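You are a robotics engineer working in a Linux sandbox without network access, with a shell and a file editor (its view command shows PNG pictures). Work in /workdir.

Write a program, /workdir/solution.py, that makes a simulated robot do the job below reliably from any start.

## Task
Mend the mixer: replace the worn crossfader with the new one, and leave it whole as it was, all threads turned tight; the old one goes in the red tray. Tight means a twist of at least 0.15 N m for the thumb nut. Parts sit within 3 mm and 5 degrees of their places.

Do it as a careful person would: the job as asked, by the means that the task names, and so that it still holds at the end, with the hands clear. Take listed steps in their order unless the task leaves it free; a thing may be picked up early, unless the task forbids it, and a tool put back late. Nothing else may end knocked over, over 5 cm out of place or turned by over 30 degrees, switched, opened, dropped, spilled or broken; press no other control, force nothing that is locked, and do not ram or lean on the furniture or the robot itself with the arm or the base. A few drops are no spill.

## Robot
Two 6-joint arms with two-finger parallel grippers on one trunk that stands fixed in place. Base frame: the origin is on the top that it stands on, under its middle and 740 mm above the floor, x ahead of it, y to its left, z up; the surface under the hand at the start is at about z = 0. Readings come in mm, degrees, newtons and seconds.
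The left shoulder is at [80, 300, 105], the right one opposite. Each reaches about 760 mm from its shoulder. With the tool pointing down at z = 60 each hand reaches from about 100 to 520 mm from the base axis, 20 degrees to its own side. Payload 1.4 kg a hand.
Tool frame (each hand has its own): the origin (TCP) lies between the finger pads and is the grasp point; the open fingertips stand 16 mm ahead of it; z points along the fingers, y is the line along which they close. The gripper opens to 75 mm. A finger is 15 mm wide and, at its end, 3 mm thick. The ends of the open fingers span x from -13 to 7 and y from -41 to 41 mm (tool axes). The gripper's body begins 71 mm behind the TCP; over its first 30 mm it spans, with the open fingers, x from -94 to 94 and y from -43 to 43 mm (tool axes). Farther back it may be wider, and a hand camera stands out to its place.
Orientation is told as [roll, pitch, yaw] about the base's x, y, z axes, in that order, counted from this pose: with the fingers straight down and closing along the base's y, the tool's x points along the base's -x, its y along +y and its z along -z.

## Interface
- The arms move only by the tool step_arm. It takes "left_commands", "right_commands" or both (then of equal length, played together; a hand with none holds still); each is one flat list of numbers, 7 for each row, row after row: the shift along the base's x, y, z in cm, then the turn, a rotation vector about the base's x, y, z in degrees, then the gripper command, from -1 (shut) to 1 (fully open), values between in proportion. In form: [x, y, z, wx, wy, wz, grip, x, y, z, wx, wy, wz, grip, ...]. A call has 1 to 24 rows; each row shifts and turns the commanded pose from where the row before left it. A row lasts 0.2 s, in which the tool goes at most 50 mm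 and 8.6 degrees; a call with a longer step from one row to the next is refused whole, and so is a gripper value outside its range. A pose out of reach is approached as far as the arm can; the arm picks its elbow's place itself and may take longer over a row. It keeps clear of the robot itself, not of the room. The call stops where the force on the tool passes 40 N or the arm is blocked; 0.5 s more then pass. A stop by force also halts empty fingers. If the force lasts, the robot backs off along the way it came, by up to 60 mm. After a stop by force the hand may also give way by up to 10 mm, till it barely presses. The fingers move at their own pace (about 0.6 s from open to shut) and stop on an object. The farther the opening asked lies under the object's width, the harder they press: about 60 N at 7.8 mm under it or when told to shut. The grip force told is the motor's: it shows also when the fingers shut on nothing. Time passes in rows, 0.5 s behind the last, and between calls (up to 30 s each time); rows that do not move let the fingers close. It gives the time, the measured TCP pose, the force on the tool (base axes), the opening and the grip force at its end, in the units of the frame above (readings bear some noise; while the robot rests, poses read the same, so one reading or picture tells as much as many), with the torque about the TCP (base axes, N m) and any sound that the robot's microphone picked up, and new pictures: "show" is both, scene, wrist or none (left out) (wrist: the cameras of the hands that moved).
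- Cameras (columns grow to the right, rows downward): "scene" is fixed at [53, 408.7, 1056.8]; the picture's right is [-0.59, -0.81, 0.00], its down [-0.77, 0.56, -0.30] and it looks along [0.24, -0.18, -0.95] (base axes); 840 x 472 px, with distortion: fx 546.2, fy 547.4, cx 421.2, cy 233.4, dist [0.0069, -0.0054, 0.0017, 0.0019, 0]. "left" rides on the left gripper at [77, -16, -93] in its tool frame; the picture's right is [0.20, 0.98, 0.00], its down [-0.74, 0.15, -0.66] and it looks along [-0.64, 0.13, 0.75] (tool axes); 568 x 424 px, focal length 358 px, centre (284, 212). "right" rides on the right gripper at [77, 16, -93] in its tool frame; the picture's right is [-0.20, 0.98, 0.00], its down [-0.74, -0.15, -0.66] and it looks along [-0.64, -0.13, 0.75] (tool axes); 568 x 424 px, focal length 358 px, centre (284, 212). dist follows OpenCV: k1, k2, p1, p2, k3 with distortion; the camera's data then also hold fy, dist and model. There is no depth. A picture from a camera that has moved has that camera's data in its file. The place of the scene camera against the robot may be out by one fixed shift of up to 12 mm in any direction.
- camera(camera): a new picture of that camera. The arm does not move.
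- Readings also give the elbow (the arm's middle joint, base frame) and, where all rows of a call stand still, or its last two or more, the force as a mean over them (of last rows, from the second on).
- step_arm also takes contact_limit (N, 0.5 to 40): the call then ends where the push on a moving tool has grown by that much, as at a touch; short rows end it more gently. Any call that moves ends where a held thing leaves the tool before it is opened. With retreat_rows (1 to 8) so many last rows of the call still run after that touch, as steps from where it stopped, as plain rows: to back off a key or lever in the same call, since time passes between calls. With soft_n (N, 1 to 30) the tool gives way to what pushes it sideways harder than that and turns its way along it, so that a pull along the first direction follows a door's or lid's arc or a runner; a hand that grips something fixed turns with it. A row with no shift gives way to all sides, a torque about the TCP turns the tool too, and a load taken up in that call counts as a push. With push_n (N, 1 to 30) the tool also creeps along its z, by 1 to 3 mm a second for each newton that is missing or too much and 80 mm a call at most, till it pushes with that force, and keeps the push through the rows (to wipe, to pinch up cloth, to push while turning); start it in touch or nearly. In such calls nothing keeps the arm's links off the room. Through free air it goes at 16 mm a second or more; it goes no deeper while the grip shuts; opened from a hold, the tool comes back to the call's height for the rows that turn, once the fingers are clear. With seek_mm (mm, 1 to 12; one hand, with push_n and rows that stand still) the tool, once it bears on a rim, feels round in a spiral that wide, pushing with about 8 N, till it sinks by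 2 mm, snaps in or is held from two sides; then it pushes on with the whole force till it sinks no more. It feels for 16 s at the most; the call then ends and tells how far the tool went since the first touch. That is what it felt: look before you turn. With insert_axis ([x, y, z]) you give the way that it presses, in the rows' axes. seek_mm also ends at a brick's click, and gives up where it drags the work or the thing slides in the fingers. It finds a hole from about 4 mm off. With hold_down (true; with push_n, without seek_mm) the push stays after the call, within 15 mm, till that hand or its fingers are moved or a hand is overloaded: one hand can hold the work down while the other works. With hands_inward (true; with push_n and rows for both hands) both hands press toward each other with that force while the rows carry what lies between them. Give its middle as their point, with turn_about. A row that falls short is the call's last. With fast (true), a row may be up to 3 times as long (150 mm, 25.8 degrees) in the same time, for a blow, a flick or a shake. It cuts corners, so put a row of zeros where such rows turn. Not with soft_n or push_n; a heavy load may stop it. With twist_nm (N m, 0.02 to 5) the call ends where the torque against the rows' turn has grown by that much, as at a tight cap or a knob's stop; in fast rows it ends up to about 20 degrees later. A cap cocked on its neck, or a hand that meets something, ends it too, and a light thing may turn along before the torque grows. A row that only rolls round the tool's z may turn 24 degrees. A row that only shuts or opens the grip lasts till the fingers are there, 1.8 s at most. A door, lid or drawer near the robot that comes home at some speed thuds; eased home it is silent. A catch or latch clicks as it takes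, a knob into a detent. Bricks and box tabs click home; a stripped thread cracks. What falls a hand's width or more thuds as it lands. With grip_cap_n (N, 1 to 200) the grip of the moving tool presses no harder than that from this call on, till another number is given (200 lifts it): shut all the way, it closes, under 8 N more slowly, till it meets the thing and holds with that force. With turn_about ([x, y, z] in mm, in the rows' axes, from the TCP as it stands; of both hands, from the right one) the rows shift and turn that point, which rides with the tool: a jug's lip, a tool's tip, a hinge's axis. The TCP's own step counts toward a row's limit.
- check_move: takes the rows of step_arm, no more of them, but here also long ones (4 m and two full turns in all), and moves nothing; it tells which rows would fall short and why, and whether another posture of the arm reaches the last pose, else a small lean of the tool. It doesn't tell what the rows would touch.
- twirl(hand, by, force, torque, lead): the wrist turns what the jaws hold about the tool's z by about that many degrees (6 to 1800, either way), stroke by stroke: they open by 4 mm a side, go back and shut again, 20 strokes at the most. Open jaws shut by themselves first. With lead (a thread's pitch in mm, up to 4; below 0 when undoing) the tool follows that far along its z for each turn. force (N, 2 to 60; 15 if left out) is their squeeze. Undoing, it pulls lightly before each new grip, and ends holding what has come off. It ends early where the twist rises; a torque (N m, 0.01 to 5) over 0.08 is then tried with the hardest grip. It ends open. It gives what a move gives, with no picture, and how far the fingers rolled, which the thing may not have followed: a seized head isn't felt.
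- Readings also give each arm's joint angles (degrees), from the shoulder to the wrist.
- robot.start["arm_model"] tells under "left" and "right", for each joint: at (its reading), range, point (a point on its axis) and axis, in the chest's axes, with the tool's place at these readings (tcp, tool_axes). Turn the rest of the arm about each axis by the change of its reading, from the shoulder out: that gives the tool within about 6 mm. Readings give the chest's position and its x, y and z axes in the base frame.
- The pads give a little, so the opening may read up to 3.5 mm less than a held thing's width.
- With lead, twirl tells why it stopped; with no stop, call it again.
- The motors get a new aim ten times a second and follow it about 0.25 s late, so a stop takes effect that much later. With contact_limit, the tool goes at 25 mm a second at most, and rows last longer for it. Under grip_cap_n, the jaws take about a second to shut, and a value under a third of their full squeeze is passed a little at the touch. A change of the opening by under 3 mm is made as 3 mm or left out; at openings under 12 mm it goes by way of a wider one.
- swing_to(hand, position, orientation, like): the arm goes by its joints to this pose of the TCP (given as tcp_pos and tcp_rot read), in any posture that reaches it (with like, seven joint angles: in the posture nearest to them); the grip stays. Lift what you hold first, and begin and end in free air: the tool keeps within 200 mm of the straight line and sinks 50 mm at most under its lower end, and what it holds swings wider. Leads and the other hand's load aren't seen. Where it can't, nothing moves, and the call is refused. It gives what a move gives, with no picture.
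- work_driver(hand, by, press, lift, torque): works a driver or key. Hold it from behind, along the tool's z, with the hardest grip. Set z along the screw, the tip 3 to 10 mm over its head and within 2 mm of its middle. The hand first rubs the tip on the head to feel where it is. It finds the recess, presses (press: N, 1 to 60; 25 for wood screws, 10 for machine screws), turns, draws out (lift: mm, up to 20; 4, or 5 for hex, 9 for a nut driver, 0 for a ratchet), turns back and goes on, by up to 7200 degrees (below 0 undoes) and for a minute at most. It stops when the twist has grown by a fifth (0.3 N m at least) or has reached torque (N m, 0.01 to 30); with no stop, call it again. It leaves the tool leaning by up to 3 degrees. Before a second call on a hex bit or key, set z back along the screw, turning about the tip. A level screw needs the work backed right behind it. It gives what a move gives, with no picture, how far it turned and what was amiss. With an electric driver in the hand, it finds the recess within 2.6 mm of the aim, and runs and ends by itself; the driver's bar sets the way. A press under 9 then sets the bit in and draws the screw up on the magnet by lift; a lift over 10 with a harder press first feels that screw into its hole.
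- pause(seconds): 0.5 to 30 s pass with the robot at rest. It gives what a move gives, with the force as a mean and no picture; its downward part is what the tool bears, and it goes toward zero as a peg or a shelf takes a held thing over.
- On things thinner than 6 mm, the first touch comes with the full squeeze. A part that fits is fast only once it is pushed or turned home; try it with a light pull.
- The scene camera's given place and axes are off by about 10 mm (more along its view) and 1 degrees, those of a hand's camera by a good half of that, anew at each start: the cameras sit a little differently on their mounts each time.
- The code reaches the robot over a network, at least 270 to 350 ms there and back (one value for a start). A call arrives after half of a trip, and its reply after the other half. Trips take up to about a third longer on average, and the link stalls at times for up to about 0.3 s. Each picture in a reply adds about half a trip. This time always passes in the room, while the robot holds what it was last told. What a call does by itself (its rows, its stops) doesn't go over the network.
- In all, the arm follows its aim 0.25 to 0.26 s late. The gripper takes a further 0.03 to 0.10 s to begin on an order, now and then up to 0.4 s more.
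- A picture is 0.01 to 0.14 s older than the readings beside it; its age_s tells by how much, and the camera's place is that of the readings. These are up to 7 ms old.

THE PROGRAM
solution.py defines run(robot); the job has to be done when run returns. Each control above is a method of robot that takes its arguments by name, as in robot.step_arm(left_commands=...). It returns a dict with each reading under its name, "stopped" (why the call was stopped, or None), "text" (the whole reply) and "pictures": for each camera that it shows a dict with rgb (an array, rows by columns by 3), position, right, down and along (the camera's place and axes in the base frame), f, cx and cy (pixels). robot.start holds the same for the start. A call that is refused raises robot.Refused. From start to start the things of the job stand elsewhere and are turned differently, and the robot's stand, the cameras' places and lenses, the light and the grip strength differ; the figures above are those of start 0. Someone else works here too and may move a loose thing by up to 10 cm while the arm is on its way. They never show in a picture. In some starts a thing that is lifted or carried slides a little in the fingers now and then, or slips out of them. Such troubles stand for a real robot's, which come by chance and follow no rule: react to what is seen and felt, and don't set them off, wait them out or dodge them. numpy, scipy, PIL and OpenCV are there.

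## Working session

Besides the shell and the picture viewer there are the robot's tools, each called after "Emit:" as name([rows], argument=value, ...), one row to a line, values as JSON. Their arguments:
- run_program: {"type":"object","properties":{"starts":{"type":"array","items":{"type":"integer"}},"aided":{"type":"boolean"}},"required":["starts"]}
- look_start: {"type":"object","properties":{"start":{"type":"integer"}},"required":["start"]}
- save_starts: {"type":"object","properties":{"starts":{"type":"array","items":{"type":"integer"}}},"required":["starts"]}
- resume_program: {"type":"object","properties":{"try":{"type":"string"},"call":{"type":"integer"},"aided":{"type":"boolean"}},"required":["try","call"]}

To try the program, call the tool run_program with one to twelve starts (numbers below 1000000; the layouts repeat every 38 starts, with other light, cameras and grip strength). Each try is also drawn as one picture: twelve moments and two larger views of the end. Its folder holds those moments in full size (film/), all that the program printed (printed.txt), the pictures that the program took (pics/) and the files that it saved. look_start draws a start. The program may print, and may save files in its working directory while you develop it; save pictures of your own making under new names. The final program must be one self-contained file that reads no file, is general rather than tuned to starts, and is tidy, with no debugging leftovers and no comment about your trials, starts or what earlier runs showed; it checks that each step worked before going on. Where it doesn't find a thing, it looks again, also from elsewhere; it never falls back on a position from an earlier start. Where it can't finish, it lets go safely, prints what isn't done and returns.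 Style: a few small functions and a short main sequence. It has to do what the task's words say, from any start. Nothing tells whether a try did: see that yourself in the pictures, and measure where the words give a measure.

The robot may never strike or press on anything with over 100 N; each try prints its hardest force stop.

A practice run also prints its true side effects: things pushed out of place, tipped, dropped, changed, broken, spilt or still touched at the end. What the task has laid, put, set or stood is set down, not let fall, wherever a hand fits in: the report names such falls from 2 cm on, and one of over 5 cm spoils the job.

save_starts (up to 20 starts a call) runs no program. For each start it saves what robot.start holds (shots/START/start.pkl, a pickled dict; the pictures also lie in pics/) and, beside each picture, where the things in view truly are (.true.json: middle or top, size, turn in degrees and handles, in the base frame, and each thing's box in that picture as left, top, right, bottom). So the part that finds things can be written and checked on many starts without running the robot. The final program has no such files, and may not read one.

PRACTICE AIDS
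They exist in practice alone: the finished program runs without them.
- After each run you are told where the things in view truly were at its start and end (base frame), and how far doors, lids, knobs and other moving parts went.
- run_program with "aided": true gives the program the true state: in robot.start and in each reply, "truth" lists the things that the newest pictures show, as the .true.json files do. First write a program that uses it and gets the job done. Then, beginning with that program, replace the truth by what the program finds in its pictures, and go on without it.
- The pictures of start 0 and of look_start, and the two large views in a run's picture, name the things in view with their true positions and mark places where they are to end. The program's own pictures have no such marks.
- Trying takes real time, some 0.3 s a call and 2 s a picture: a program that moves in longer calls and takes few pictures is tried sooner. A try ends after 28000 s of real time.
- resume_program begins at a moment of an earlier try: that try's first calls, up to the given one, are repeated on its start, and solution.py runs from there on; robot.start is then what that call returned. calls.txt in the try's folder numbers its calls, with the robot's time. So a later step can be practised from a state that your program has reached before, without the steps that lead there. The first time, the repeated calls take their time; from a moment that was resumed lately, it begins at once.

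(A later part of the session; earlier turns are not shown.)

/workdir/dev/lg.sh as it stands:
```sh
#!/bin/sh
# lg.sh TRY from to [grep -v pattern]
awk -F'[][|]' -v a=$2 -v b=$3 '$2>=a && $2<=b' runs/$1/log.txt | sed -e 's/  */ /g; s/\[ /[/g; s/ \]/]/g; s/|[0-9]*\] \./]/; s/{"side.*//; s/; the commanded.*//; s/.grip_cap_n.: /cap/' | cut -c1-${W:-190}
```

Emit:
resume_program(try="021_start0", call=357, aided=true)

```text
start 0: the program ran to its end; ended at 2311 s after 376 calls; force stops 0; side effects: none; picture: runs/025_start0/film.png
truly, at the start (base frame, mm): scratch mixer middle [370.0, 19.0, 38.0], turned -159.0 degrees; face plate middle [343.0, 90.0, 69.0], turned -159.0 degrees; thumb nut middle [407.0, 163.0, 69.0], turned -159.0 degrees; black fader cap middle [390.0, 68.0, 72.0], turned -159.0 degrees; thumb nut middle [247.0, 104.0, 69.0], turned -159.0 degrees; black fader cap middle [323.0, 42.0, 72.0], turned -159.0 degrees; red fader cap middle [332.0, 120.0, 72.0], turned -159.0 degrees; worn crossfader middle [332.0, 120.0, 54.0], turned -159.0 degrees; scrap tray top [396.0, 368.0, 4.0], turned -51.0 degrees; cable tie tub middle [460.0, -346.0, 56.0], turned -135.0 degrees; red tray middle [396.0, 368.0, 13.0], turned -51.0 degrees; jack packet middle [368.0, -424.0, 20.0], turned -128.0 degrees; contact cleaner tin middle [283.0, -509.0, 70.0], turned -135.0 degrees; leaflet middle [716.0, 250.0, 133.0], turned -120.0 degrees
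truly, at the end (base frame, mm): scratch mixer middle [381.0, 46.0, 38.0], turned -166.0 degrees; face plate middle [363.0, 120.0, 69.0], turned -166.0 degrees; new crossfader middle [355.0, 150.0, 54.0], turned -166.0 degrees; thumb nut middle [434.0, 185.0, 69.0], turned 96.0 degrees; black fader cap middle [407.0, 92.0, 72.0], turned -166.0 degrees; thumb nut middle [269.0, 144.0, 69.0], turned -10.0 degrees; black fader cap middle [337.0, 74.0, 72.0], turned -166.0 degrees; red fader cap middle [355.0, 150.0, 72.0], turned -166.0 degrees; worn crossfader middle [395.0, 369.0, 23.0], turned 130.0 degrees; scrap tray top [396.0, 368.0, 4.0], turned -51.0 degrees; contact cleaner tin middle [283.0, -509.0, 70.0], turned -135.0 degrees; jack packet middle [368.0, -424.0, 20.0], turned -128.0 degrees; red tray middle [396.0, 368.0, 13.0], turned -51.0 degrees; cable tie tub middle [460.0, -346.0, 56.0], turned -135.0 degrees
press_on left cap: the left cap does not click home; trying again
press_on left cap: the left cap does not click home; trying again
press_on red cap: the red cap does not click home; trying again
The mixer is mended.
```

```bash
cd /workdir && grep -n "STEP\|PRINT\|STOP\|HEARD\|check" runs/025_start0/log.txt | sed -e 's/  */ /g; s/\[ /[/g' | cut -c1-200; sh dev/lg.sh 025_start0 385 470 | grep -v "track\|inspect"
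```

```text
2:[357|0] STEP 10 screw_on left nut {"side": "left", "tcp": [281.4, 93.1, 121.9]}
113:[441|1543] . l 21 d [1.3 8.2 -0.6] [-1.9 2.1 -135.8] -> [433.2 184.3 80.6] [1.2 -20.5 29.2] gap 22.6 F [-1.1 1.3 0.7] Tz -0.1 {'grip_cap_n': 25, 'twist_nm': 0.2} STOP stopped in row 4 (left hand):
123:[450|1556] STEP 11 screw_on right nut {"side": "left", "tcp": [432.2, 183.6, 128.5]}
238:[535|1894] . l 21 d [2. 1.2 2.3] [-1. 2.2 -134.5] -> [271.9 145. 82.6] [0.2 -0.4 -15.3] gap 22.5 F [0.1 -1. 1.6] Tz -0.05 {'grip_cap_n': 25, 'twist_nm': 0.2} STOP stopped in row 8 (left hand): the
247:[543|1905] STEP 12 press_on left cap {"side": "left", "tcp": [271.8, 145.4, 129.2]}
302:[580|1986] PRINT press_on left cap: the left cap does not click home; trying again
344:[608|2040] PRINT press_on left cap: the left cap does not click home; trying again
380:[631|2087] . l 1 d [0. 0. -5.] [0. 0. 0.] -> [405.5 96.5 77.5] [1.3 -21.3 -76.3] gap 23.5 F [-3.9 3.1 18.3] Tz -0.04 HEARD snap 
384:[634|2093] STEP 13 press_on right cap {"side": "left", "tcp": [405.8, 96.4, 124.8]}
429:[663|2160] . l 1 d [0. 0. -5.] [0. 0. 0.] -> [336.3 79. 78.9] [1. -22.4 -76. ] gap 23.4 F [-2.5 2.8 18.8] Tz -0.07 HEARD snap 
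433:[666|2165] STEP 14 press_on red cap {"side": "left", "tcp": [336.7, 80.2, 123.5]}
488:[704|2253] PRINT press_on red cap: the red cap does not click home; trying again
519:[726|2295] . l 1 d [0. 0. -5.] [0. 0. 0.] -> [354.5 152.6 79.8] [2.3 -0.5 -76.3] gap 13.4 F [-0.7 -2.3 26.3] Tz 0.03 HEARD snap 
523:[729|2301] PRINT The mixer is mended.
[385] l 15 d [0.3 1.2 13.3] [-0.2 0.4 0.] -> [431.5 183. 146.7] [1.6 -20.5 43.7] gap 41.3 F [-0.5 0.8 -0.1] Tz 0.0 PIC 
[386] l 14 d [-5.3 -4.2 -39.2] [0.7 0.1 0.1] -> [427. 179.5 106.2] [2.1 -20.9 43.9] gap 41.3 F [-0.3 0. -0.1] Tz 0.0 PIC 
[387] l 12 d [5. 5.2 -21.2] [-0.4 0. -0.2] -> [431.1 184.5 85.4] [1.8 -20.6 43.7] gap 41.3 F [-1.2 -0.2 -0.5] Tz 0.02 PIC 
[388] l 18 d [4. 8.5 0.3] [-1.6 2.3 -134.8] -> [434.2 193. 86.1] [-0.1 -19.4 -90.] gap 41.3 F [-2.2 0. -2.] Tz 0.03 
[389] l 11 d [0.9 -0. -0.4] [0.6 0.5 -0.4] -> [437.2 193.4 85.] [-1. -18.7 -90.6] gap 41.3 F [-1. -0.2 0.2] Tz 0.0 PIC 
[390] l 11 d [-3.8 -1.8 0.7] [-0.7 0. -0.1] -> [433.1 192.2 84.9] [-1.1 -19.3 -90.6] gap 41.3 F [-3.3 0.9 -0.7] Tz -0.03 PIC 
[391] l 19 d [-1.2 -6.7 -0.5] [2.3 -2.6 135.4] -> [430.9 185.6 86.3] [1.4 -20.5 43.5] gap 41.3 F [-2.1 1. -1.2] Tz -0.03 
[392] l 21 d [1.2 6.7 0.2] [-2.3 2.6 -135.4] -> [434. 188.7 84.7] [-0.6 -20.1 -90.2] gap 22.6 F [0.8 -0.3 1.4] Tz 0.04 {cap25, 'twist_nm': 0.2} 
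[393] l 19 d [-1.2 -6.7 -0.5] [2.3 -2.6 135.4] -> [431. 184.9 86.7] [1.5 -20.3 43.6] gap 41.6 F [-2.8 0.4 -1.] Tz -0.05 
[394] l 21 d [1.2 6.7 0.2] [-2.3 2.6 -135.4] -> [433.8 189.3 85.7] [-0.4 -19.4 -90.3] gap 23.1 F [-1.2 -1.2 -0.3] Tz 0.04 {cap25, 'twist_nm': 0.2} 
[395] l 19 d [-1.2 -6.7 -0.5] [2.3 -2.6 135.4] -> [430.1 185.5 86.3] [1.3 -20.1 43.6] gap 41.1 F [-2.2 1.4 -1.2] Tz -0.02 
[396] l 21 d [1.2 6.7 0.2] [-2.3 2.6 -135.4] -> [434. 188.7 85.4] [-0.6 -20. -90.6] gap 22.5 F [-1.6 -0.2 -0.3] Tz 0.06 {cap25, 'twist_nm': 0.2} 
[397] l 19 d [-1.2 -6.7 -0.5] [2.3 -2.6 135.4] -> [431.1 186.2 86.2] [1.4 -20.3 43.9] gap 41.5 F [-2.6 0.9 -2.1] Tz -0.01 
[398] l 21 d [1.2 6.7 0.2] [-2.3 2.6 -135.4] -> [434.1 189. 84.6] [-0.5 -19.8 -90.8] gap 23.1 F [-0.2 -0.4 0.2] Tz 0.02 {cap25, 'twist_nm': 0.2} 
[399] l 19 d [-1.2 -6.7 -0.5] [2.3 -2.6 135.4] -> [430.7 185.6 86.4] [1.3 -20.4 43.7] gap 41.1 F [-2.9 1.5 -1.9] Tz -0.03 
[400] l 21 d [1.2 6.7 0.2] [-2.3 2.6 -135.4] -> [433.7 188.2 85.8] [-0.5 -19.9 -90.8] gap 22.6 F [-5. 0.7 0.1] Tz 0.03 {cap25, 'twist_nm': 0.2} 
[401] l 19 d [-1.2 -6.7 -0.5] [2.3 -2.6 135.4] -> [431.8 185.6 86.4] [1.1 -20.4 43.8] gap 41.6 F [2.5 -0.9 0.9] Tz -0.02 
[402] l 21 d [1.2 6.7 0.2] [-2.3 2.6 -135.4] -> [434.1 188.3 85.8] [-0.3 -20. -90.5] gap 23.1 F [-0.5 -1.6 0.] Tz 0.04 {cap25, 'twist_nm': 0.2} 
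[403] l 19 d [-1.2 -6.7 -0.5] [2.3 -2.6 135.4] -> [430.5 185.9 86.8] [1.4 -20.2 43.5] gap 41.1 F [-2.1 1.4 -1.2] Tz -0.02 
[404] l 21 d [1.2 6.7 0.2] [-2.3 2.6 -135.4] -> [433.9 188.3 85.8] [-0.5 -20.1 -90.5] gap 22.5 F [0.4 -1.5 0.1] Tz 0.04 {cap25, 'twist_nm': 0.2} 
[405] l 1 d [0. 0. 0.] [0. 0. 0.] -> [434.4 188.9 85.6] [-0.4 -19.9 -90.9] gap 41.5 F [0. 0.9 0.2] Tz 0.01 
[406] l 24 d [-11. -11.8 20.4] [2.1 -0.4 135.3] -> [422.2 179.4 106.4] [0.8 -19.2 43.7] gap 41.5 F [-1.3 0.7 -0.5] Tz -0.02 
[407] l 3 d [0.4 0.1 0.2] [-0.3 -0.1 -0.1] -> [422.2 179.3 106.4] [0.8 -19.2 43.7] gap 41.5 F [-0.9 0.8 -0.6] Tz -0.01 PIC 
[408] l 13 d [9. 4.5 -24.] [1.3 -0.3 0.5] -> [432.2 184.4 82.3] [1.3 -20.3 44.1] gap 41.5 F [0.1 -0.4 1.3] Tz 0.01 PIC 
[409] l 11 d [-1. -1. 0.6] [0.1 -0. -0.1] -> [429.3 183.5 82.1] [1.7 -20.1 43.9] gap 41.5 F [0.2 -0.9 -0.1] Tz 0.04 PIC 
[410] l 11 d [1.6 -0.3 0.8] [-0. -0.4 -0.] -> [431.7 183. 84.8] [1.3 -20.5 44.1] gap 41.5 F [-0.9 0.6 0.9] Tz -0.02 PIC 
[411] l 11 d [-0.6 0.6 -1.8] [-0. 0.2 0.] -> [431.8 183.1 82.7] [1.2 -20.5 44.1] gap 41.5 F [1. 0.3 -0.5] Tz -0.03 PIC 
[412] l 18 d [3.2 9.4 0.6] [-1.2 2.4 -135.] -> [434.3 192.7 82.2] [-0.4 -19. -90.3] gap 41.5 F [-4.5 1.4 -1.4] Tz 0.04 
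[413] l 11 d [0.7 -0.2 1.1] [0.2 0.2 -0.1] -> [435.2 193. 83.1] [-0.7 -18.9 -90.4] gap 41.5 F [0.6 -0.6 -0.5] Tz -0.01 PIC 
[414] l 11 d [-1.7 -0.8 -0.4] [-0.5 0.3 -0.3] -> [434.5 192. 82.7] [-0.9 -19.4 -90.5] gap 41.5 F [1.4 -0.8 0.1] Tz 0.0 PIC 
[415] l 19 d [-2.2 -8.3 -1.2] [2. -2.3 135.5] -> [431.1 184.6 80.8] [0.9 -20.4 44.2] gap 41.5 F [-0.3 0. -0.3] Tz 0.0 
[416] l 21 d [2.2 8.3 0.9] [-2. 2.3 -135.5] -> [433.9 190.2 80.1] [-0.8 -19.4 -90.3] gap 23.0 F [-1.5 0.2 0.4] Tz 0.04 {cap25, 'twist_nm': 0.2} 
[417] l 19 d [-2.2 -8.3 -1.2] [2. -2.3 135.5] -> [431. 184.4 80.9] [1.2 -20.3 44.] gap 41.0 F [-3.5 2.1 -1.4] Tz -0.07 
[418] l 21 d [2.2 8.3 0.9] [-2. 2.3 -135.5] -> [434.2 189.4 79.3] [-0.6 -19.8 -90.3] gap 22.8 F [0.2 -1.5 0.5] Tz 0.05 {cap25, 'twist_nm': 0.2} 
[419] l 19 d [-2.2 -8.3 -1.2] [2. -2.3 135.5] -> [431.4 184.2 79.5] [1.2 -20.2 44.1] gap 41.7 F [-3.3 1.2 -1.5] Tz -0.01 
[420] l 21 d [2.2 8.3 0.9] [-2. 2.3 -135.5] -> [434. 190. 78.6] [-0.6 -19.5 -90.5] gap 23.0 F [-2. 0.8 -0.6] Tz 0.02 {cap25, 'twist_nm': 0.2} 
[421] l 19 d [-2.2 -8.3 -1.2] [2. -2.3 135.5] -> [430.7 183. 77.7] [1.2 -20.4 44.1] gap 41.0 F [-4. 1.9 -0.4] Tz -0.01 
[422] l 21 d [2.2 8.3 0.9] [-2. 2.3 -135.5] -> [433.9 190.4 77.3] [-0.9 -19.8 -89.8] gap 22.8 F [-0.9 -0.2 -2.] Tz 0.07 {cap25, 'twist_nm': 0.2} 
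[423] l 19 d [-2.2 -8.3 -1.2] [2. -2.3 135.5] -> [431.6 184.5 78.1] [1.2 -20.3 43.9] gap 41.9 F [-2.8 1. -0.6] Tz -0.02 
[424] l 21 d [2.2 8.3 0.9] [-2. 2.3 -135.5] -> [434.1 189.9 77.4] [-0.7 -19.8 -90.6] gap 23.0 F [-1.3 -0.2 -1.9] Tz 0.01 {cap25, 'twist_nm': 0.2} 
[425] l 19 d [-2.2 -8.3 -1.2] [2. -2.3 135.5] -> [432.7 184.3 77.6] [1.3 -20.5 44.1] gap 41.0 F [-3.4 1.4 -1.7] Tz -0.06 
[426] l 21 d [2.2 8.3 0.9] [-2. 2.3 -135.5] -> [433.9 188.8 77.4] [-0.8 -20. -90.1] gap 22.8 F [-1.9 -0.6 0.] Tz 0.05 {cap25, 'twist_nm': 0.2} 
[427] l 19 d [-2.2 -8.3 -1.2] [2. -2.3 135.5] -> [433.3 185.3 77.8] [1.1 -21. 44.] gap 41.7 F [-2.5 0.5 0.3] Tz -0.05 
[428] l 21 d [2.2 8.3 0.9] [-2. 2.3 -135.5] -> [434. 188. 77.2] [-0.5 -20.4 -90.2] gap 23.0 F [-1. -1.2 -0.2] Tz 0.06 {cap25, 'twist_nm': 0.2} 
[429] l 1 d [0. 0. 0.] [0. 0. 0.] -> [434. 189.6 77.5] [-0.8 -19.9 -90.4] gap 41.0 F [-0.7 -0.2 -0.1] Tz 0.04 
[430] l 24 d [-10.8 -13. 26.1] [2.4 -0.7 134.9] -> [422.7 178.8 102.] [1.2 -19.3 43.3] gap 41.0 F [-0.3 0.7 -1.] Tz -0.05 
[431] l 3 d [0.4 0.1 0.2] [-0.3 -0.1 -0.1] -> [422.8 178.7 102.1] [1.2 -19.3 43.3] gap 41.0 F [-1. 0.6 -0.5] Tz -0.03 PIC 
[432] l 13 d [8.8 5.8 -21.6] [0.8 -0.5 0.9] -> [432.5 183.4 80.7] [1.1 -20.3 44.2] gap 41.0 F [-0.5 0.5 0.4] Tz 0.01 PIC 
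[433] l 18 d [2.8 9.6 -0.3] [-1.2 2.2 -134.9] -> [433.8 192.8 81.2] [0.1 -19. -90.] gap 41.0 F [-1.6 0.1 -0.7] Tz 0.04 
[434] l 11 d [1.5 0.2 -0.8] [0.2 0.7 -0.4] -> [436.4 193.4 79.5] [-1.2 -19. -90.2] gap 41.0 F [0. 0.3 -0.1] Tz 0.02 PIC 
[435] l 11 d [-3. -1.7 0.7] [-0.4 -0.2 -0.4] -> [433.2 192.7 79.7] [-1. -19.4 -90.6] gap 41.0 F [-0.8 -0.1 -0.5] Tz 0.01 PIC 
[436] l 19 d [-1.3 -8.2 0.4] [1.9 -2.1 135.8] -> [431.5 185.7 80.8] [1.1 -20.4 44.1] gap 41.0 F [-2.9 1.1 -2.1] Tz -0.01 
[437] l 21 d [1.3 8.2 -0.8] [-1.9 2.1 -135.8] -> [434.1 188.7 78.7] [-0.8 -19.9 -90.8] gap 22.6 F [-1.3 -0.8 -0.1] Tz 0.05 {cap25, 'twist_nm': 0.2} 
[438] l 19 d [-1.3 -8.2 0.4] [1.9 -2.1 135.8] -> [431.3 184.4 80.] [1. -20.3 44.2] gap 41.6 F [1.1 -0.3 -0.7] Tz -0.03 
[439] l 21 d [1.3 8.2 -0.8] [-1.9 2.1 -135.8] -> [434. 189.8 79.4] [-0.6 -19.9 -90.5] gap 23.0 F [-0.5 -0.6 0.7] Tz 0.02 {cap25, 'twist_nm': 0.2} 
[440] l 19 d [-1.3 -8.2 0.4] [1.9 -2.1 135.8] -> [432.4 184.1 80.3] [1. -20.4 44.3] gap 41.0 F [-2.5 1.1 -1.2] Tz 0.0 
[441] l 21 d [1.3 8.2 -0.6] [-1.9 2.1 -135.8] -> [433.2 184.3 80.6] [1.2 -20.5 29.2] gap 22.6 F [-1.1 1.3 0.7] Tz -0.1 {cap25, 'twist_nm': 0.2} STOP stopped in row 4 (left hand): the torque 
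[442] l 1 d [0. 0. 0.] [0. 0. 0.] -> [433.2 184.4 80.6] [1.2 -20.5 29.3] gap 22.5 F [-0.1 1.1 -0.6] Tz -0.1 {cap200} 
[443] l 3 d [-0.1 -0. 0.] [0. -0. -3.] -> [433. 184.1 80.6] [1.3 -20.5 28.3] gap 22.5 F [2. -1.8 0.8] Tz 0.21 
[444] l 3 d [-0.2 0. 0.] [-0. 0. -3.] -> [433. 184.2 80.6] [1.2 -20.5 25.6] gap 22.5 F [0.2 -1.9 1.1] Tz 0.23 
[445] l 3 d [-0.1 0. 0.] [0. 0. -3.] -> [432.9 184.2 80.5] [1.3 -20.4 23.2] gap 22.5 F [1.1 -0.7 1.8] Tz 0.3 
[446] l 3 d [-0.1 0. 0.] [-0. 0. -3.] -> [432.9 184.5 80.5] [1.3 -20.4 20.2] gap 22.5 F [0.9 -0.7 0.7] Tz 0.23 
[447] l 3 d [-0.1 0. 0.] [-0. 0. -3.] -> [432.9 184.4 80.4] [1.2 -20.4 17.4] gap 22.5 F [1. -1.1 0.7] Tz 0.38 
[448] l 1 d [0.1 -0. 0.] [0. -0. 3.] -> [433. 184.6 80.7] [1.3 -20.4 17.6] gap 22.5 F [0.7 0.9 0.2] Tz -0.02 
[449] l 1 d [0. 0. 0.] [0. 0. 0.] -> [432.9 184.2 80.4] [1.2 -20.4 17.6] gap 41.5 F [-0.8 0.6 0.] Tz -0.04 
[450] l 6 d [0. 0. 50.] [-0. -0. -0.] -> [432.2 183.6 128.5] [1.2 -20.3 17.9] gap 41.5 F [3.1 0.3 0.5] Tz -0.03 PIC 
[450|1556] STEP 11 screw_on right nut 
[452|1556] plan right nut w23.4 lean0 to [268.2 145.9 60.5] roll -91->-57
[454] l 24 d [-61.4 278.2 -4.8] [-19.3 5.2 97.4] -> [372.2 463.2 125.4] [-2.4 -2.6 116.7] gap 41.5 F [1. 0.3 0.4] Tz -0.02 
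[455] l 17 d [-31.9 40.7 -43.8] [-3.2 0.4 18.2] -> [338.5 502.7 82.6] [0. 0.1 135.] gap 41.5 F [-1.1 -0.3 -0.6] Tz 0.02 PIC 
[455|1568] find right nut 1 (array([336.7, 503.6, -2.2]), 18)
[455|1568] locate right nut at [336.7 503.6 -2.2] up [-0. -0. 1.] hd -57 truth [([340.0, 504.0, 8.0], 117.0)]
[456] l 14 d [-1.8 0.9 -37.8] [0.1 0.2 3.1] -> [337.8 503.8 43.6] [0. 0. 138.] gap 41.5 F [-0.5 0.1 0.] Tz -0.02 PIC 
[457] l 13 d [-0.5 -0.1 -25.6] [0. 0.1 0.] -> [337.9 503.1 18.6] [0.1 -0.2 138.] gap 41.5 F [-2.2 -2.6 -0.9] Tz -0.07 PIC 
[458] l 11 d [0.4 0.1 -1.7] [-0. -0.1 0.] -> [337.6 504.5 16.5] [0. -0.2 138.2] gap 41.5 F [0.4 -0.2 -0.2] Tz -0.04 PIC 
[459] l 1 d [0. 0. 0.] [0. 0. 0.] -> [337.6 504.5 16.6] [0. -0.2 138.2] gap 22.8 F [-1.3 -0.1 -0.2] Tz -0.01 {cap200} 
[460] l 5 d [0. 0. 45.] [0. -0. 0.] -> [336.8 504.2 59.] [0.5 -0.2 138.2] gap 23.7 F [-2.8 -1.6 -0.6] Tz 0.04 
[461|1583] plan right nut w23.4 lean0 to [268.2 145.9 60.5] roll -95->-57
[463] l 24 d [-69.2 -357.8 73.3] [3.9 1.3 -108.8] -> [268.9 146.9 135.7] [1.2 0.3 29.4] gap 22.8 F [1.3 -0.3 0.9] Tz -0.02 
[464] l 7 d [0.9 -0.7 0.2] [-1. -0.3 -0.4] -> [269. 145.8 135.3] [0.5 0.7 29.] gap 22.8 F [-0.4 -0.1 0.6] Tz 0.01 PIC 
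[465] l 12 d [3.3 3.4 -17.4] [0.2 -0.9 -0.1] -> [273.1 149.3 117.9] [0.1 -0.2 28.9] gap 22.8 F [-1. 0.3 -0.5] Tz 0.01 PIC 
[466] l 11 d [-1.2 -2. -9.7] [0.4 0.1 -0.1] -> [271.3 146.9 108.9] [0.3 -0.3 28.8] gap 22.8 F [0.1 0.1 -0.9] Tz 0.01 PIC 
[467] l 11 d [0.3 0.4 -10.4] [0.5 -0.3 0.1] -> [271. 148.4 97.9] [1. -1. 28.9] gap 22.8 F [-0.1 1.2 -0.4] Tz -0.02 PIC 
[468] l 11 d [0.9 -2. 1.1] [-0.5 -0.3 -0.2] -> [271.8 145.8 99.2] [0.2 -0.7 28.7] gap 22.8 F [0.1 0. -0.2] Tz 0.01 PIC 
[469] l 11 d [0.8 1.3 -0.3] [0.2 0.4 0.3] -> [273.2 147. 98.6] [0.6 -0.7 29.2] gap 22.8 F [0.9 1. -0.8] Tz 0.02 PIC 
[470] l 11 d [-0.9 0.1 0.4] [-0.1 0.1 -0.2] -> [272.2 147.8 99.4] [0.6 -0.5 28.8] gap 22.8 F [0.5 -0.2 0.1] Tz 0.0 PIC 
```

```bash
cd /workdir && sh dev/lg.sh 025_start0 555 635 | grep -v "track\|inspect"; sh dev/lg.sh 025_start0 684 729 | grep -v "track\|inspect"
```

```text
[556] l 24 d [74.1 -161.8 74.3] [-5. 2.5 -90.3] -> [409.7 100.8 133.8] [-0.8 -19.9 -76.1] gap 23.5 F [2.2 -2.1 1.3] Tz 0.04 
[557] l 6 d [-1.8 0.2 -0.9] [0.8 0.5 0.4] -> [409.1 101. 133.5] [-0.6 -19.5 -75.7] gap 23.5 F [0.2 0.6 0.4] Tz 0.0 PIC 
[558] l 12 d [-3.6 -1.5 -19.2] [0.2 -0.2 -0.1] -> [404.9 99.4 114.1] [-0.4 -19.2 -75.9] gap 23.5 F [-1. 0.5 0.4] Tz -0.03 PIC 
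[559] l 12 d [1.7 -4.3 -12.7] [-2.6 -0.7 0.] -> [405.8 95.6 101.2] [-0.6 -21.7 -75.8] gap 23.5 F [-0.9 -0.1 0.] Tz 0.03 PIC 
[560] l 11 d [-0.2 5.2 -7.1] [1.1 0.3 0.1] -> [406.3 99.8 95.1] [-0.3 -20.9 -76.] gap 23.5 F [0. 0.1 0.5] Tz -0.02 PIC 
[561] l 11 d [-0.3 -0.3 -1.9] [2.4 1. 0.2] -> [405.3 99. 93.3] [-0.7 -18.2 -75.6] gap 23.5 F [-2.6 2. -0.1] Tz 0.0 PIC 
[562] l 11 d [0.6 -2.8 3.2] [-1.4 -0.7 -0.2] -> [406.5 96.9 95.] [-0.5 -19.7 -75.9] gap 23.5 F [-1.1 -0.5 -0.3] Tz 0.05 PIC 
[563] l 11 d [-0.1 1.6 2.5] [1.7 0.3 0.1] -> [406.5 98.3 99.] [-0.3 -18. -75.8] gap 23.5 F [1.4 -0.1 0.6] Tz 0.01 PIC 
[564] l 5 d [0. 0. -8.] [0. 0. 0.] -> [407.1 98. 92.2] [-0.2 -18.2 -75.8] gap 23.5 F [1.7 -0.9 0.6] Tz 0.01 
[565] l 20 d [-0. 0. 0.] [0. 0. 0.] -> [407.7 97.4 90.3] [-0.2 -18.2 -75.9] gap 23.5 F [0.8 -0.6 0.6] Tz -0.07 
[566] l 3 d [0. 0. -8.] [0. 0. 0.] -> [407.9 97.4 90.1] [-0.2 -18.3 -75.8] gap 23.5 F [1.5 -1.3 5.] Tz -0.02 
[567] l 1 d [0. 0. -5.] [0. 0. 0.] -> [408.4 98.1 89.5] [0.3 -18.7 -75.9] gap 23.5 F [0.2 0.4 8.1] Tz -0.02 
[568] l 1 d [0. 0. -5.] [0. 0. 0.] -> [408.1 96.9 89.5] [0.9 -19.2 -76.2] gap 23.5 F [3.4 -1.8 7.5] Tz -0.01 
[569] l 1 d [0. 0. -5.] [0. 0. 0.] -> [408.3 96.5 88.9] [1.1 -19.4 -76.2] gap 23.5 F [1.3 0.6 11.] Tz -0.02 
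[570] l 1 d [0. 0. -5.] [0. 0. 0.] -> [409. 96.5 88.9] [1.5 -19.8 -76.3] gap 23.5 F [-0.4 0.2 11.9] Tz -0.04 
[571] l 1 d [0. 0. -5.] [0. 0. 0.] -> [410. 95.8 88.8] [1.9 -20.3 -76.4] gap 23.5 F [-0.7 0.9 12.7] Tz -0.02 
[572] l 1 d [0. 0. -5.] [0. 0. 0.] -> [410. 95.8 88.6] [2.2 -20.5 -76.5] gap 23.5 F [-1.1 1.4 16.8] Tz -0.03 
[573] l 1 d [0. 0. -5.] [0. 0. 0.] -> [410.3 96. 88.3] [2.5 -20.8 -76.5] gap 23.5 F [-1.4 1.7 17.6] Tz -0.03 
[574] l 1 d [0. 0. -5.] [0. 0. 0.] -> [410.2 95.8 88.1] [2.8 -21.1 -76.6] gap 23.5 F [-1.9 2.9 19.7] Tz -0.05 
[575] l 1 d [0. 0. -5.] [0. 0. 0.] -> [410.4 96. 87.9] [3.2 -21.5 -76.7] gap 23.5 F [-3.8 3.2 20.6] Tz -0.07 
[576] l 1 d [0. 0. -5.] [0. 0. 0.] -> [410.7 96. 87.7] [3.4 -21.6 -76.7] gap 23.5 F [-3.7 3.7 22.8] Tz -0.03 
[577] l 1 d [0. 0. -5.] [0. 0. 0.] -> [410.7 96. 87.3] [3.6 -21.9 -76.6] gap 23.5 F [-5.9 4.2 24.5] Tz -0.05 
[578] l 1 d [0. 0. -5.] [0. 0. 0.] -> [411. 96. 84.2] [3.5 -22.2 -76.5] gap 23.5 F [-4.7 4.8 25.7] Tz -0.06 
[579] l 1 d [0. 0. -5.] [0. 0. 0.] -> [411. 96. 83.3] [3.6 -22.2 -76.3] gap 23.5 F [-5.8 5.3 27.7] Tz -0.06 
[580] l 10 d [0. 0. 58.2] [0. 0. 0.] -> [412.1 96.3 89.5] [2. -20.5 -76.1] gap 23.5 F [-3.9 0.5 3.9] Tz -0.03 
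[580|1986] PRINT press_on left cap: the left cap does not click home; trying again
[581] l 1 d [0. 0. 0.] [0. 0. 0.] -> [412.2 96.4 89.5] [1.9 -20.4 -76.2] gap 23.5 F [-2. 1.7 2.6] Tz 0.04 
[582] l 4 d [0. 0. 30.] [-0. 0. 0.] -> [406.5 98.8 105.4] [-0.3 -18.4 -75.6] gap 23.5 F [-2.5 1.3 -1.6] Tz 0.0 
[583|1988] plan left cap w23.4 lean20 to [407.3 93.2 60.7] roll 45->45
[585] l 16 d [0. -2.4 27.5] [-2.3 -0.5 -0.3] -> [407.3 96.1 132.1] [-0.4 -20.5 -76.1] gap 23.5 F [-0.8 -0.3 -0.2] Tz -0.03 PIC 
[586] l 12 d [-0.3 -1.4 -16.5] [1.6 0.5 0.2] -> [406.5 94.5 116.] [-0.4 -18.7 -75.8] gap 23.5 F [1.1 -1. 0.3] Tz 0.02 PIC 
[587] l 11 d [0.4 1.2 -10.4] [-1.8 -0.5 0.] -> [406.8 96. 105.8] [-0.5 -20.5 -75.8] gap 23.5 F [0.4 0.6 -1.3] Tz 0.02 PIC 
[588] l 12 d [-1.2 5.6 -11.8] [-0.7 -0.1 0.1] -> [405.5 101.4 94.2] [-0.7 -21.3 -75.5] gap 23.5 F [0. -0.1 -1.1] Tz 0.0 PIC 
[589] l 11 d [0.4 -1.7 -0.4] [2.4 0.5 -0.2] -> [406. 98.9 93.1] [-0.4 -18.9 -75.8] gap 23.5 F [0.9 -0.9 -0.3] Tz -0.02 PIC 
[590] l 11 d [-0. -1.5 3.8] [-0.9 -0.1 -0.2] -> [405.8 98.7 95.8] [-0.7 -19.5 -75.9] gap 23.5 F [-0.1 0.1 -0.1] Tz 0.01 PIC 
[591] l 11 d [0.9 -3.2 -0.2] [0.5 -0. 0.1] -> [407. 94.9 97.1] [-0.4 -19.3 -75.9] gap 23.5 F [-0.9 1.3 -1.2] Tz 0.0 PIC 
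[592] l 5 d [0. 0. -8.] [0. 0. 0.] -> [407.1 94.2 91.5] [-0.2 -19.4 -76.] gap 23.5 F [0.6 -0.5 0.6] Tz -0.05 
[593] l 20 d [-0. 0. 0.] [0. 0. 0.] -> [407.9 94.4 90.] [0. -19.4 -76.] gap 23.5 F [1.5 -1.1 1.1] Tz -0.01 
[594] l 3 d [0. 0. -8.] [0. 0. 0.] -> [408.2 94.7 89.6] [0.3 -19.7 -76.] gap 23.5 F [1.1 -0.9 5.3] Tz 0.03 
[595] l 1 d [0. 0. -5.] [0. 0. 0.] -> [408.5 94.2 89.6] [0.6 -20. -76.1] gap 23.5 F [1.9 -1.9 7.] Tz 0.01 
[596] l 1 d [0. 0. -5.] [0. 0. 0.] -> [408.8 94.3 89.4] [0.9 -20.3 -76.2] gap 23.5 F [2.1 -0.8 9.2] Tz -0.03 
[597] l 1 d [0. 0. -5.] [0. 0. 0.] -> [408.7 93.9 89.2] [1.1 -20.6 -76.2] gap 23.5 F [0. 0.7 10.] Tz -0.01 
[598] l 1 d [0. 0. -5.] [0. 0. 0.] -> [408.8 94. 88.9] [1.6 -21.2 -76.2] gap 23.5 F [1.4 -0.4 11.7] Tz 0.0 
[599] l 1 d [0. 0. -5.] [0. 0. 0.] -> [408.5 93.3 88.2] [1.7 -21.4 -76.2] gap 23.5 F [-0.1 1. 14.9] Tz -0.02 
[600] l 1 d [0. 0. -5.] [0. 0. 0.] -> [408.4 93. 88.] [2.2 -22. -76.4] gap 23.5 F [-1.3 0.7 15.1] Tz 0.03 
[601] l 1 d [0. 0. -5.] [0. 0. 0.] -> [408.6 92.4 87.9] [2.2 -22.1 -76.3] gap 23.5 F [-2.8 2.5 18.4] Tz -0.04 
[602] l 1 d [0. 0. -5.] [0. 0. 0.] -> [408.7 92.1 87.7] [2.4 -22.5 -76.3] gap 23.5 F [-2.5 1.9 20.3] Tz -0.01 
[603] l 1 d [0. 0. -5.] [0. 0. 0.] -> [408.3 91.1 87.6] [2.6 -23.2 -76.5] gap 23.5 F [-3.2 2.8 20.8] Tz 0.0 
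[604] l 1 d [0. 0. -5.] [0. 0. 0.] -> [408.7 91.1 87.3] [2.6 -23.5 -76.4] gap 23.5 F [-4.7 4. 21.1] Tz -0.05 
[605] l 1 d [0. 0. -5.] [0. 0. 0.] -> [408.8 90.6 86.2] [2.7 -23.8 -76.4] gap 23.5 F [-5.8 4.5 24.1] Tz 0.01 
[606] l 1 d [0. 0. -5.] [0. 0. 0.] -> [409.2 90.5 83.8] [2.6 -24. -76.2] gap 23.5 F [-5.9 3.6 26.6] Tz 0.01 
[607] l 1 d [0. 0. -5.] [0. 0. 0.] -> [413.5 85.9 75.3] [2.7 -25.1 -76.4] gap 23.5 F [-5.8 4.9 23.6] Tz -0.09 
[608] l 9 d [0. 0. 50.7] [0. 0. 0.] -> [412.8 87.5 77.3] [0.9 -22.3 -76.2] gap 23.5 F [-2.8 1. 1.3] Tz -0.01 
[608|2040] PRINT press_on left cap: the left cap does not click home; trying again
[609] l 1 d [0. 0. 0.] [0. 0. 0.] -> [412.8 87.6 77.3] [0.9 -22.2 -76.2] gap 23.5 F [-1.3 0.7 2.1] Tz -0.01 
[610] l 4 d [0. 0. 30.] [0. -0. 0.] -> [406.2 93.7 97.2] [-0.6 -19.9 -75.8] gap 23.5 F [-3.4 1.6 -1.5] Tz 0.02 
[611|2042] plan left cap w23.4 lean20 to [407. 92.6 60.6] roll 45->45
[613] l 17 d [0. 2.3 35.8] [0.8 0. -0.1] -> [407.4 96.5 132.7] [-0.2 -18.7 -76.3] gap 23.5 F [-0.3 0.4 0.] Tz -0.01 PIC 
[614] l 12 d [-0.4 -1.5 -17.1] [-1.1 -0.1 0.2] -> [406.5 96.2 114.4] [-0.5 -19.5 -75.9] gap 23.5 F [-0.9 1.3 0.] Tz 0.0 PIC 
[615] l 11 d [-0. 1.6 -7.3] [1.5 0.1 0.1] -> [407.2 97. 107.8] [0.1 -18.2 -75.9] gap 23.5 F [-0.4 -0.2 -0.7] Tz 0.01 PIC 
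[616] l 12 d [-0.5 -1.2 -12.7] [-2. -0.3 -0.1] -> [406.7 96.1 95.1] [-0.2 -20.1 -75.9] gap 23.5 F [-1.2 0.4 -1.2] Tz 0.0 PIC 
[617] l 11 d [0.4 -1.1 -0.7] [-1.1 -0.3 0.] -> [405.7 95.9 93.3] [-0.2 -21. -75.9] gap 23.5 F [-0.1 -0.5 -0.8] Tz 0.03 PIC 
[618] l 11 d [0.2 3.7 -0.2] [1.1 0.7 -0.] -> [407.4 98.2 93.9] [-0.5 -20.1 -75.8] gap 23.5 F [-0.4 0.1 0.8] Tz 0.01 PIC 
[619] l 11 d [-0.9 -2.3 1.5] [0.8 0.2 -0.1] -> [405.3 96.1 96.] [-0.6 -19.2 -76.] gap 23.5 F [-0.5 0.6 0.1] Tz 0.02 PIC 
[620] l 5 d [0. 0. -8.] [0. 0. 0.] -> [406. 96.5 89.8] [-0.5 -19.3 -76.1] gap 23.5 F [0.3 0. -0.5] Tz 0.02 
[621] l 20 d [-0. 0. 0.] [0. 0. 0.] -> [407.1 96.4 88.6] [-0.3 -19.2 -76.1] gap 23.5 F [0.6 -1. -0.3] Tz -0.01 
[622] l 3 d [0. 0. -8.] [0. 0. 0.] -> [406. 97.6 81.2] [-0.5 -18.9 -76.] gap 23.5 F [1.5 -0.2 1.3] Tz 0.01 
[623] l 1 d [0. 0. -5.] [0. 0. 0.] -> [406.3 96.9 81.] [-0.4 -19.1 -76.] gap 23.5 F [2. -0.5 3.1] Tz 0.02 
[624] l 1 d [0. 0. -5.] [0. 0. 0.] -> [406.3 96.7 80.6] [-0.1 -19.3 -76.2] gap 23.5 F [2.2 -0.3 7.] Tz -0.02 
[625] l 1 d [0. 0. -5.] [0. 0. 0.] -> [406.7 97.5 80.4] [0.4 -19.9 -76.2] gap 23.5 F [1.4 -0.9 7.3] Tz 0.03 
[626] l 1 d [0. 0. -5.] [0. 0. 0.] -> [406.4 97. 79.9] [0.4 -20. -76.2] gap 23.5 F [0.6 0.7 9.4] Tz 0.0 
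[627] l 1 d [0. 0. -5.] [0. 0. 0.] -> [406.5 97.2 79.4] [0.4 -20.3 -76.1] gap 23.5 F [-0.5 0.4 12.7] Tz -0.01 
[628] l 1 d [0. 0. -5.] [0. 0. 0.] -> [406.1 96.5 79.1] [1. -20.8 -76.4] gap 23.5 F [-0.7 0.9 14.5] Tz -0.06 
[629] l 1 d [0. 0. -5.] [0. 0. 0.] -> [406.1 96.4 78.8] [0.9 -20.9 -76.2] gap 23.5 F [-1.8 1.6 17.4] Tz -0.05 
[630] l 1 d [0. 0. -5.] [0. 0. 0.] -> [405.6 96.1 78.5] [1.1 -21.1 -76.3] gap 23.5 F [-2.3 2.5 17.8] Tz -0.06 
[631] l 1 d [0. 0. -5.] [0. 0. 0.] -> [405.5 96.5 77.5] [1.3 -21.3 -76.3] gap 23.5 F [-3.9 3.1 18.3] Tz -0.04 HEARD snap 
[632] l 7 d [0. 0. 41.3] [0. 0. 0.] -> [405.8 96.7 79.6] [-0.2 -19.7 -75.8] gap 23.5 F [-4.1 2.2 -2.8] Tz 0.1 
[633] l 1 d [0. 0. 0.] [0. 0. 0.] -> [405.7 96.6 79.4] [-0.3 -19.7 -75.8] gap 41.5 F [-1.5 0.6 -0.6] Tz 0.02 
[634] l 6 d [0. 0. 50.] [0. 0. -0.] -> [405.8 96.4 124.8] [-0.5 -19.5 -75.8] gap 41.5 F [-0.9 0.8 -0.7] Tz -0.01 PIC 
[634|2093] STEP 13 press_on right cap 
[684] l 11 d [-1.2 -0.3 -11.4] [0.3 0. 0.2] -> [354.3 155.1 96.3] [-0.8 2. -75.9] gap 13.4 F [-1.1 0.9 -1.] Tz -0.02 PIC 
[685] l 11 d [1.1 -2.6 0.9] [-0.2 -0.4 -0.3] -> [355.1 151.8 97.9] [-0.6 1.5 -76.3] gap 13.4 F [-1.5 -0.1 0.1] Tz 0.0 PIC 
[686] l 11 d [1.3 1. -2.] [-2.6 -1. 0.1] -> [356.5 151.8 95.7] [-0.1 -1.2 -76.3] gap 13.4 F [3. -1.1 1.1] Tz -0.03 PIC 
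[687] l 11 d [-0.2 -0.8 0.] [0. 0. -0.1] -> [356.7 151.8 95.8] [-0.1 -1.1 -76.2] gap 13.4 F [0.5 1. 0.] Tz 0.01 PIC 
[688] l 5 d [0. 0. -8.] [0. 0. 0.] -> [356. 151.9 90.2] [-0.2 -1.1 -76.2] gap 13.4 F [-0.7 1. -0.1] Tz 0.01 
[689] l 20 d [-0. 0. 0.] [0. 0. 0.] -> [355.9 152. 87.6] [-0.4 -1. -76.4] gap 13.4 F [0.9 -0.2 0.6] Tz -0.01 
[690] l 3 d [0. 0. -8.] [0. 0. 0.] -> [356.3 152.1 84.2] [-0.3 -1.1 -76.4] gap 13.4 F [0.7 -0.8 4.3] Tz -0.01 
[691] l 1 d [0. 0. -5.] [0. 0. 0.] -> [356.2 152.1 84.] [-0.2 -1.2 -76.4] gap 13.4 F [2.5 -0.4 6.] Tz -0.02 
[692] l 1 d [0. 0. -5.] [0. 0. 0.] -> [356.1 152.1 83.8] [0.2 -1.4 -76.4] gap 13.4 F [2.6 -1.4 9.3] Tz -0.02 
[693] l 1 d [0. 0. -5.] [0. 0. 0.] -> [356.1 152.2 83.3] [0.6 -1.7 -76.3] gap 13.4 F [0.9 -1.1 11.7] Tz -0.04 
[694] l 1 d [0. 0. -5.] [0. 0. 0.] -> [356.1 152.3 82.9] [0.9 -1.8 -76.3] gap 13.4 F [1.3 -1.5 14.] Tz -0.01 
[695] l 1 d [0. 0. -5.] [0. 0. 0.] -> [356. 152.4 82.6] [1.2 -1.9 -76.3] gap 13.4 F [0.3 -1.2 16.1] Tz 0.02 
[696] l 1 d [0. 0. -5.] [0. 0. 0.] -> [355.9 152.3 82.4] [1.5 -2. -76.3] gap 13.4 F [-0.5 -1.2 17.3] Tz -0.01 
[697] l 1 d [0. 0. -5.] [0. 0. 0.] -> [356.1 152.8 82.1] [1.9 -2.4 -76.3] gap 13.4 F [-0.9 -1.2 19.9] Tz -0.03 
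[698] l 1 d [0. 0. -5.] [0. 0. 0.] -> [356. 152.6 81.8] [2.3 -2.5 -76.3] gap 13.4 F [-2.1 -0.9 21.7] Tz 0.04 
[699] l 1 d [0. 0. -5.] [0. 0. 0.] -> [355.7 152.4 81.4] [2.6 -2.6 -76.3] gap 13.4 F [-3. -1.9 24.1] Tz -0.02 
[700] l 1 d [0. 0. -5.] [0. 0. 0.] -> [355.1 152.6 80.6] [2.7 -2.6 -76.3] gap 13.4 F [-2.9 -1.7 26.1] Tz 0.02 
[701] l 1 d [0. 0. -5.] [0. 0. 0.] -> [354.1 153.2 77.5] [2.6 -2.6 -76.3] gap 13.4 F [-3.6 -1. 27.1] Tz -0.06 
[702] l 1 d [0. 0. -5.] [0. 0. 0.] -> [353.7 153. 75.9] [2.6 -2.7 -76.3] gap 13.4 F [-4.9 -1.4 29.6] Tz -0.02 
[703] l 1 d [0. 0. -5.] [0. 0. 0.] -> [353.7 152.9 75.6] [2.8 -2.7 -76.3] gap 13.4 F [-5.8 -0.1 32.7] Tz -0.1 
[704] l 10 d [0. 0. 56.4] [0. 0. 0.] -> [355.7 152.8 82.6] [1.4 -1.7 -76.1] gap 13.4 F [-3.2 0.7 4.4] Tz 0.04 
[704|2253] PRINT press_on red cap: the red cap does not click home; trying again
[705] l 1 d [0. 0. 0.] [0. 0. 0.] -> [355.8 152.8 82.5] [1.3 -1.7 -76.1] gap 13.4 F [-4.2 0.6 2.9] Tz 0.0 
[706] l 4 d [0. 0. 30.] [0. 0. -0.] -> [356.6 152.4 103.4] [0.6 -1.3 -76.2] gap 13.4 F [-2.2 1. -0.9] Tz -0.03 
[707|2256] plan red cap w13.5 lean0 to [356.2 152.9 61.9] roll 44->44
[709] l 16 d [-0.4 0.6 30.4] [1. 1.2 0.1] -> [355.9 151.9 132.4] [-0.9 0. -76.2] gap 13.4 F [-0.5 -0.7 0.6] Tz -0.01 PIC 
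[710] l 12 d [-0.8 3. -14.5] [1.6 -0.2 0.2] -> [354.7 154.8 116.8] [-0.5 1.7 -76.] gap 13.4 F [-0.9 -0.2 -0.1] Tz -0.02 PIC 
[711] l 11 d [0.6 -0.1 -8.9] [-0.1 -0.2 0.1] -> [355.8 154.3 108.2] [-0.1 1.4 -75.9] gap 13.4 F [-2.2 1. 0.] Tz 0.01 PIC 
[712] l 11 d [-0.9 0. -10.2] [-0.2 0.1 -0.1] -> [355.5 154.7 97.5] [-0.5 1.3 -76.] gap 13.4 F [-1.3 0.7 0.1] Tz 0.01 PIC 
[713] l 11 d [0. -1.4 0.2] [-0. -0.1 -0.1] -> [355.2 153.2 97.4] [-0.4 1.4 -76.] gap 13.4 F [0.7 -0.9 1.] Tz 0.05 PIC 
[714] l 5 d [0. 0. -8.] [0. 0. 0.] -> [356. 153.8 92.4] [-0.2 1.1 -75.9] gap 13.4 F [4.4 -2.8 3.5] Tz 0.01 
[715] l 20 d [-0. 0. 0.] [0. 0. 0.] -> [355.8 152.7 89.1] [-0.4 1.1 -76.1] gap 13.4 F [0.7 -1.8 0.] Tz -0.03 
[716] l 3 d [0. 0. -8.] [0. 0. 0.] -> [356.1 152.6 84.4] [-0.3 1. -76.1] gap 13.4 F [1.7 -0.8 2.7] Tz -0.03 
[717] l 1 d [0. 0. -5.] [0. 0. 0.] -> [356.3 152.6 84.1] [-0.1 0.8 -76.1] gap 13.4 F [3.1 -2.6 5.8] Tz 0.0 
[718] l 1 d [0. 0. -5.] [0. 0. 0.] -> [356.3 152.7 83.8] [0.2 0.6 -76.1] gap 13.4 F [1.6 -1.8 8.5] Tz 0.01 
[719] l 1 d [0. 0. -5.] [0. 0. 0.] -> [356.3 152.5 83.7] [0.4 0.6 -76.1] gap 13.4 F [2. -1.8 9.7] Tz 0.01 
[720] l 1 d [0. 0. -5.] [0. 0. 0.] -> [356.2 152.4 83.3] [1. 0.2 -76.2] gap 13.4 F [1.7 -2.1 13.1] Tz -0.02 
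[721] l 1 d [0. 0. -5.] [0. 0. 0.] -> [356. 152.7 83.] [1.6 -0.3 -76.2] gap 13.4 F [-0.2 -2.7 14.5] Tz -0.03 
[722] l 1 d [0. 0. -5.] [0. 0. 0.] -> [356. 152.5 82.6] [1.7 -0.2 -76.2] gap 13.4 F [-0.4 -1.8 17.8] Tz -0.02 
[723] l 1 d [0. 0. -5.] [0. 0. 0.] -> [356. 152.5 82.4] [1.9 -0.4 -76.2] gap 13.4 F [-2. -1.8 20.] Tz -0.01 
[724] l 1 d [0. 0. -5.] [0. 0. 0.] -> [355.9 152.4 82.1] [2.2 -0.5 -76.3] gap 13.4 F [-1.4 -3. 21.4] Tz -0.01 
[725] l 1 d [0. 0. -5.] [0. 0. 0.] -> [355.7 152.3 81.7] [2.4 -0.7 -76.3] gap 13.4 F [-1.8 -2.9 24.1] Tz -0.07 
[726] l 1 d [0. 0. -5.] [0. 0. 0.] -> [354.5 152.6 79.8] [2.3 -0.5 -76.3] gap 13.4 F [-0.7 -2.3 26.3] Tz 0.03 HEARD snap 
[727] l 8 d [0. 0. 45.4] [0. 0. 0.] -> [355.9 152.5 82.8] [0.9 0.7 -76.2] gap 13.4 F [-3.4 0.8 1.2] Tz 0.04 
[728] l 1 d [0. 0. 0.] [0. 0. 0.] -> [356.1 153.2 82.4] [0.7 0.9 -76.1] gap 31.5 F [-0.7 0. 0.1] Tz 0.0 
[729] l 6 d [0. 0. 50.] [0. 0. -0.] -> [355.7 154. 127.3] [0.1 1.5 -76.2] gap 31.5 F [-0.7 0.8 -0.2] Tz 0.02 PIC 
[729|2301] PRINT The mixer is mended.
```

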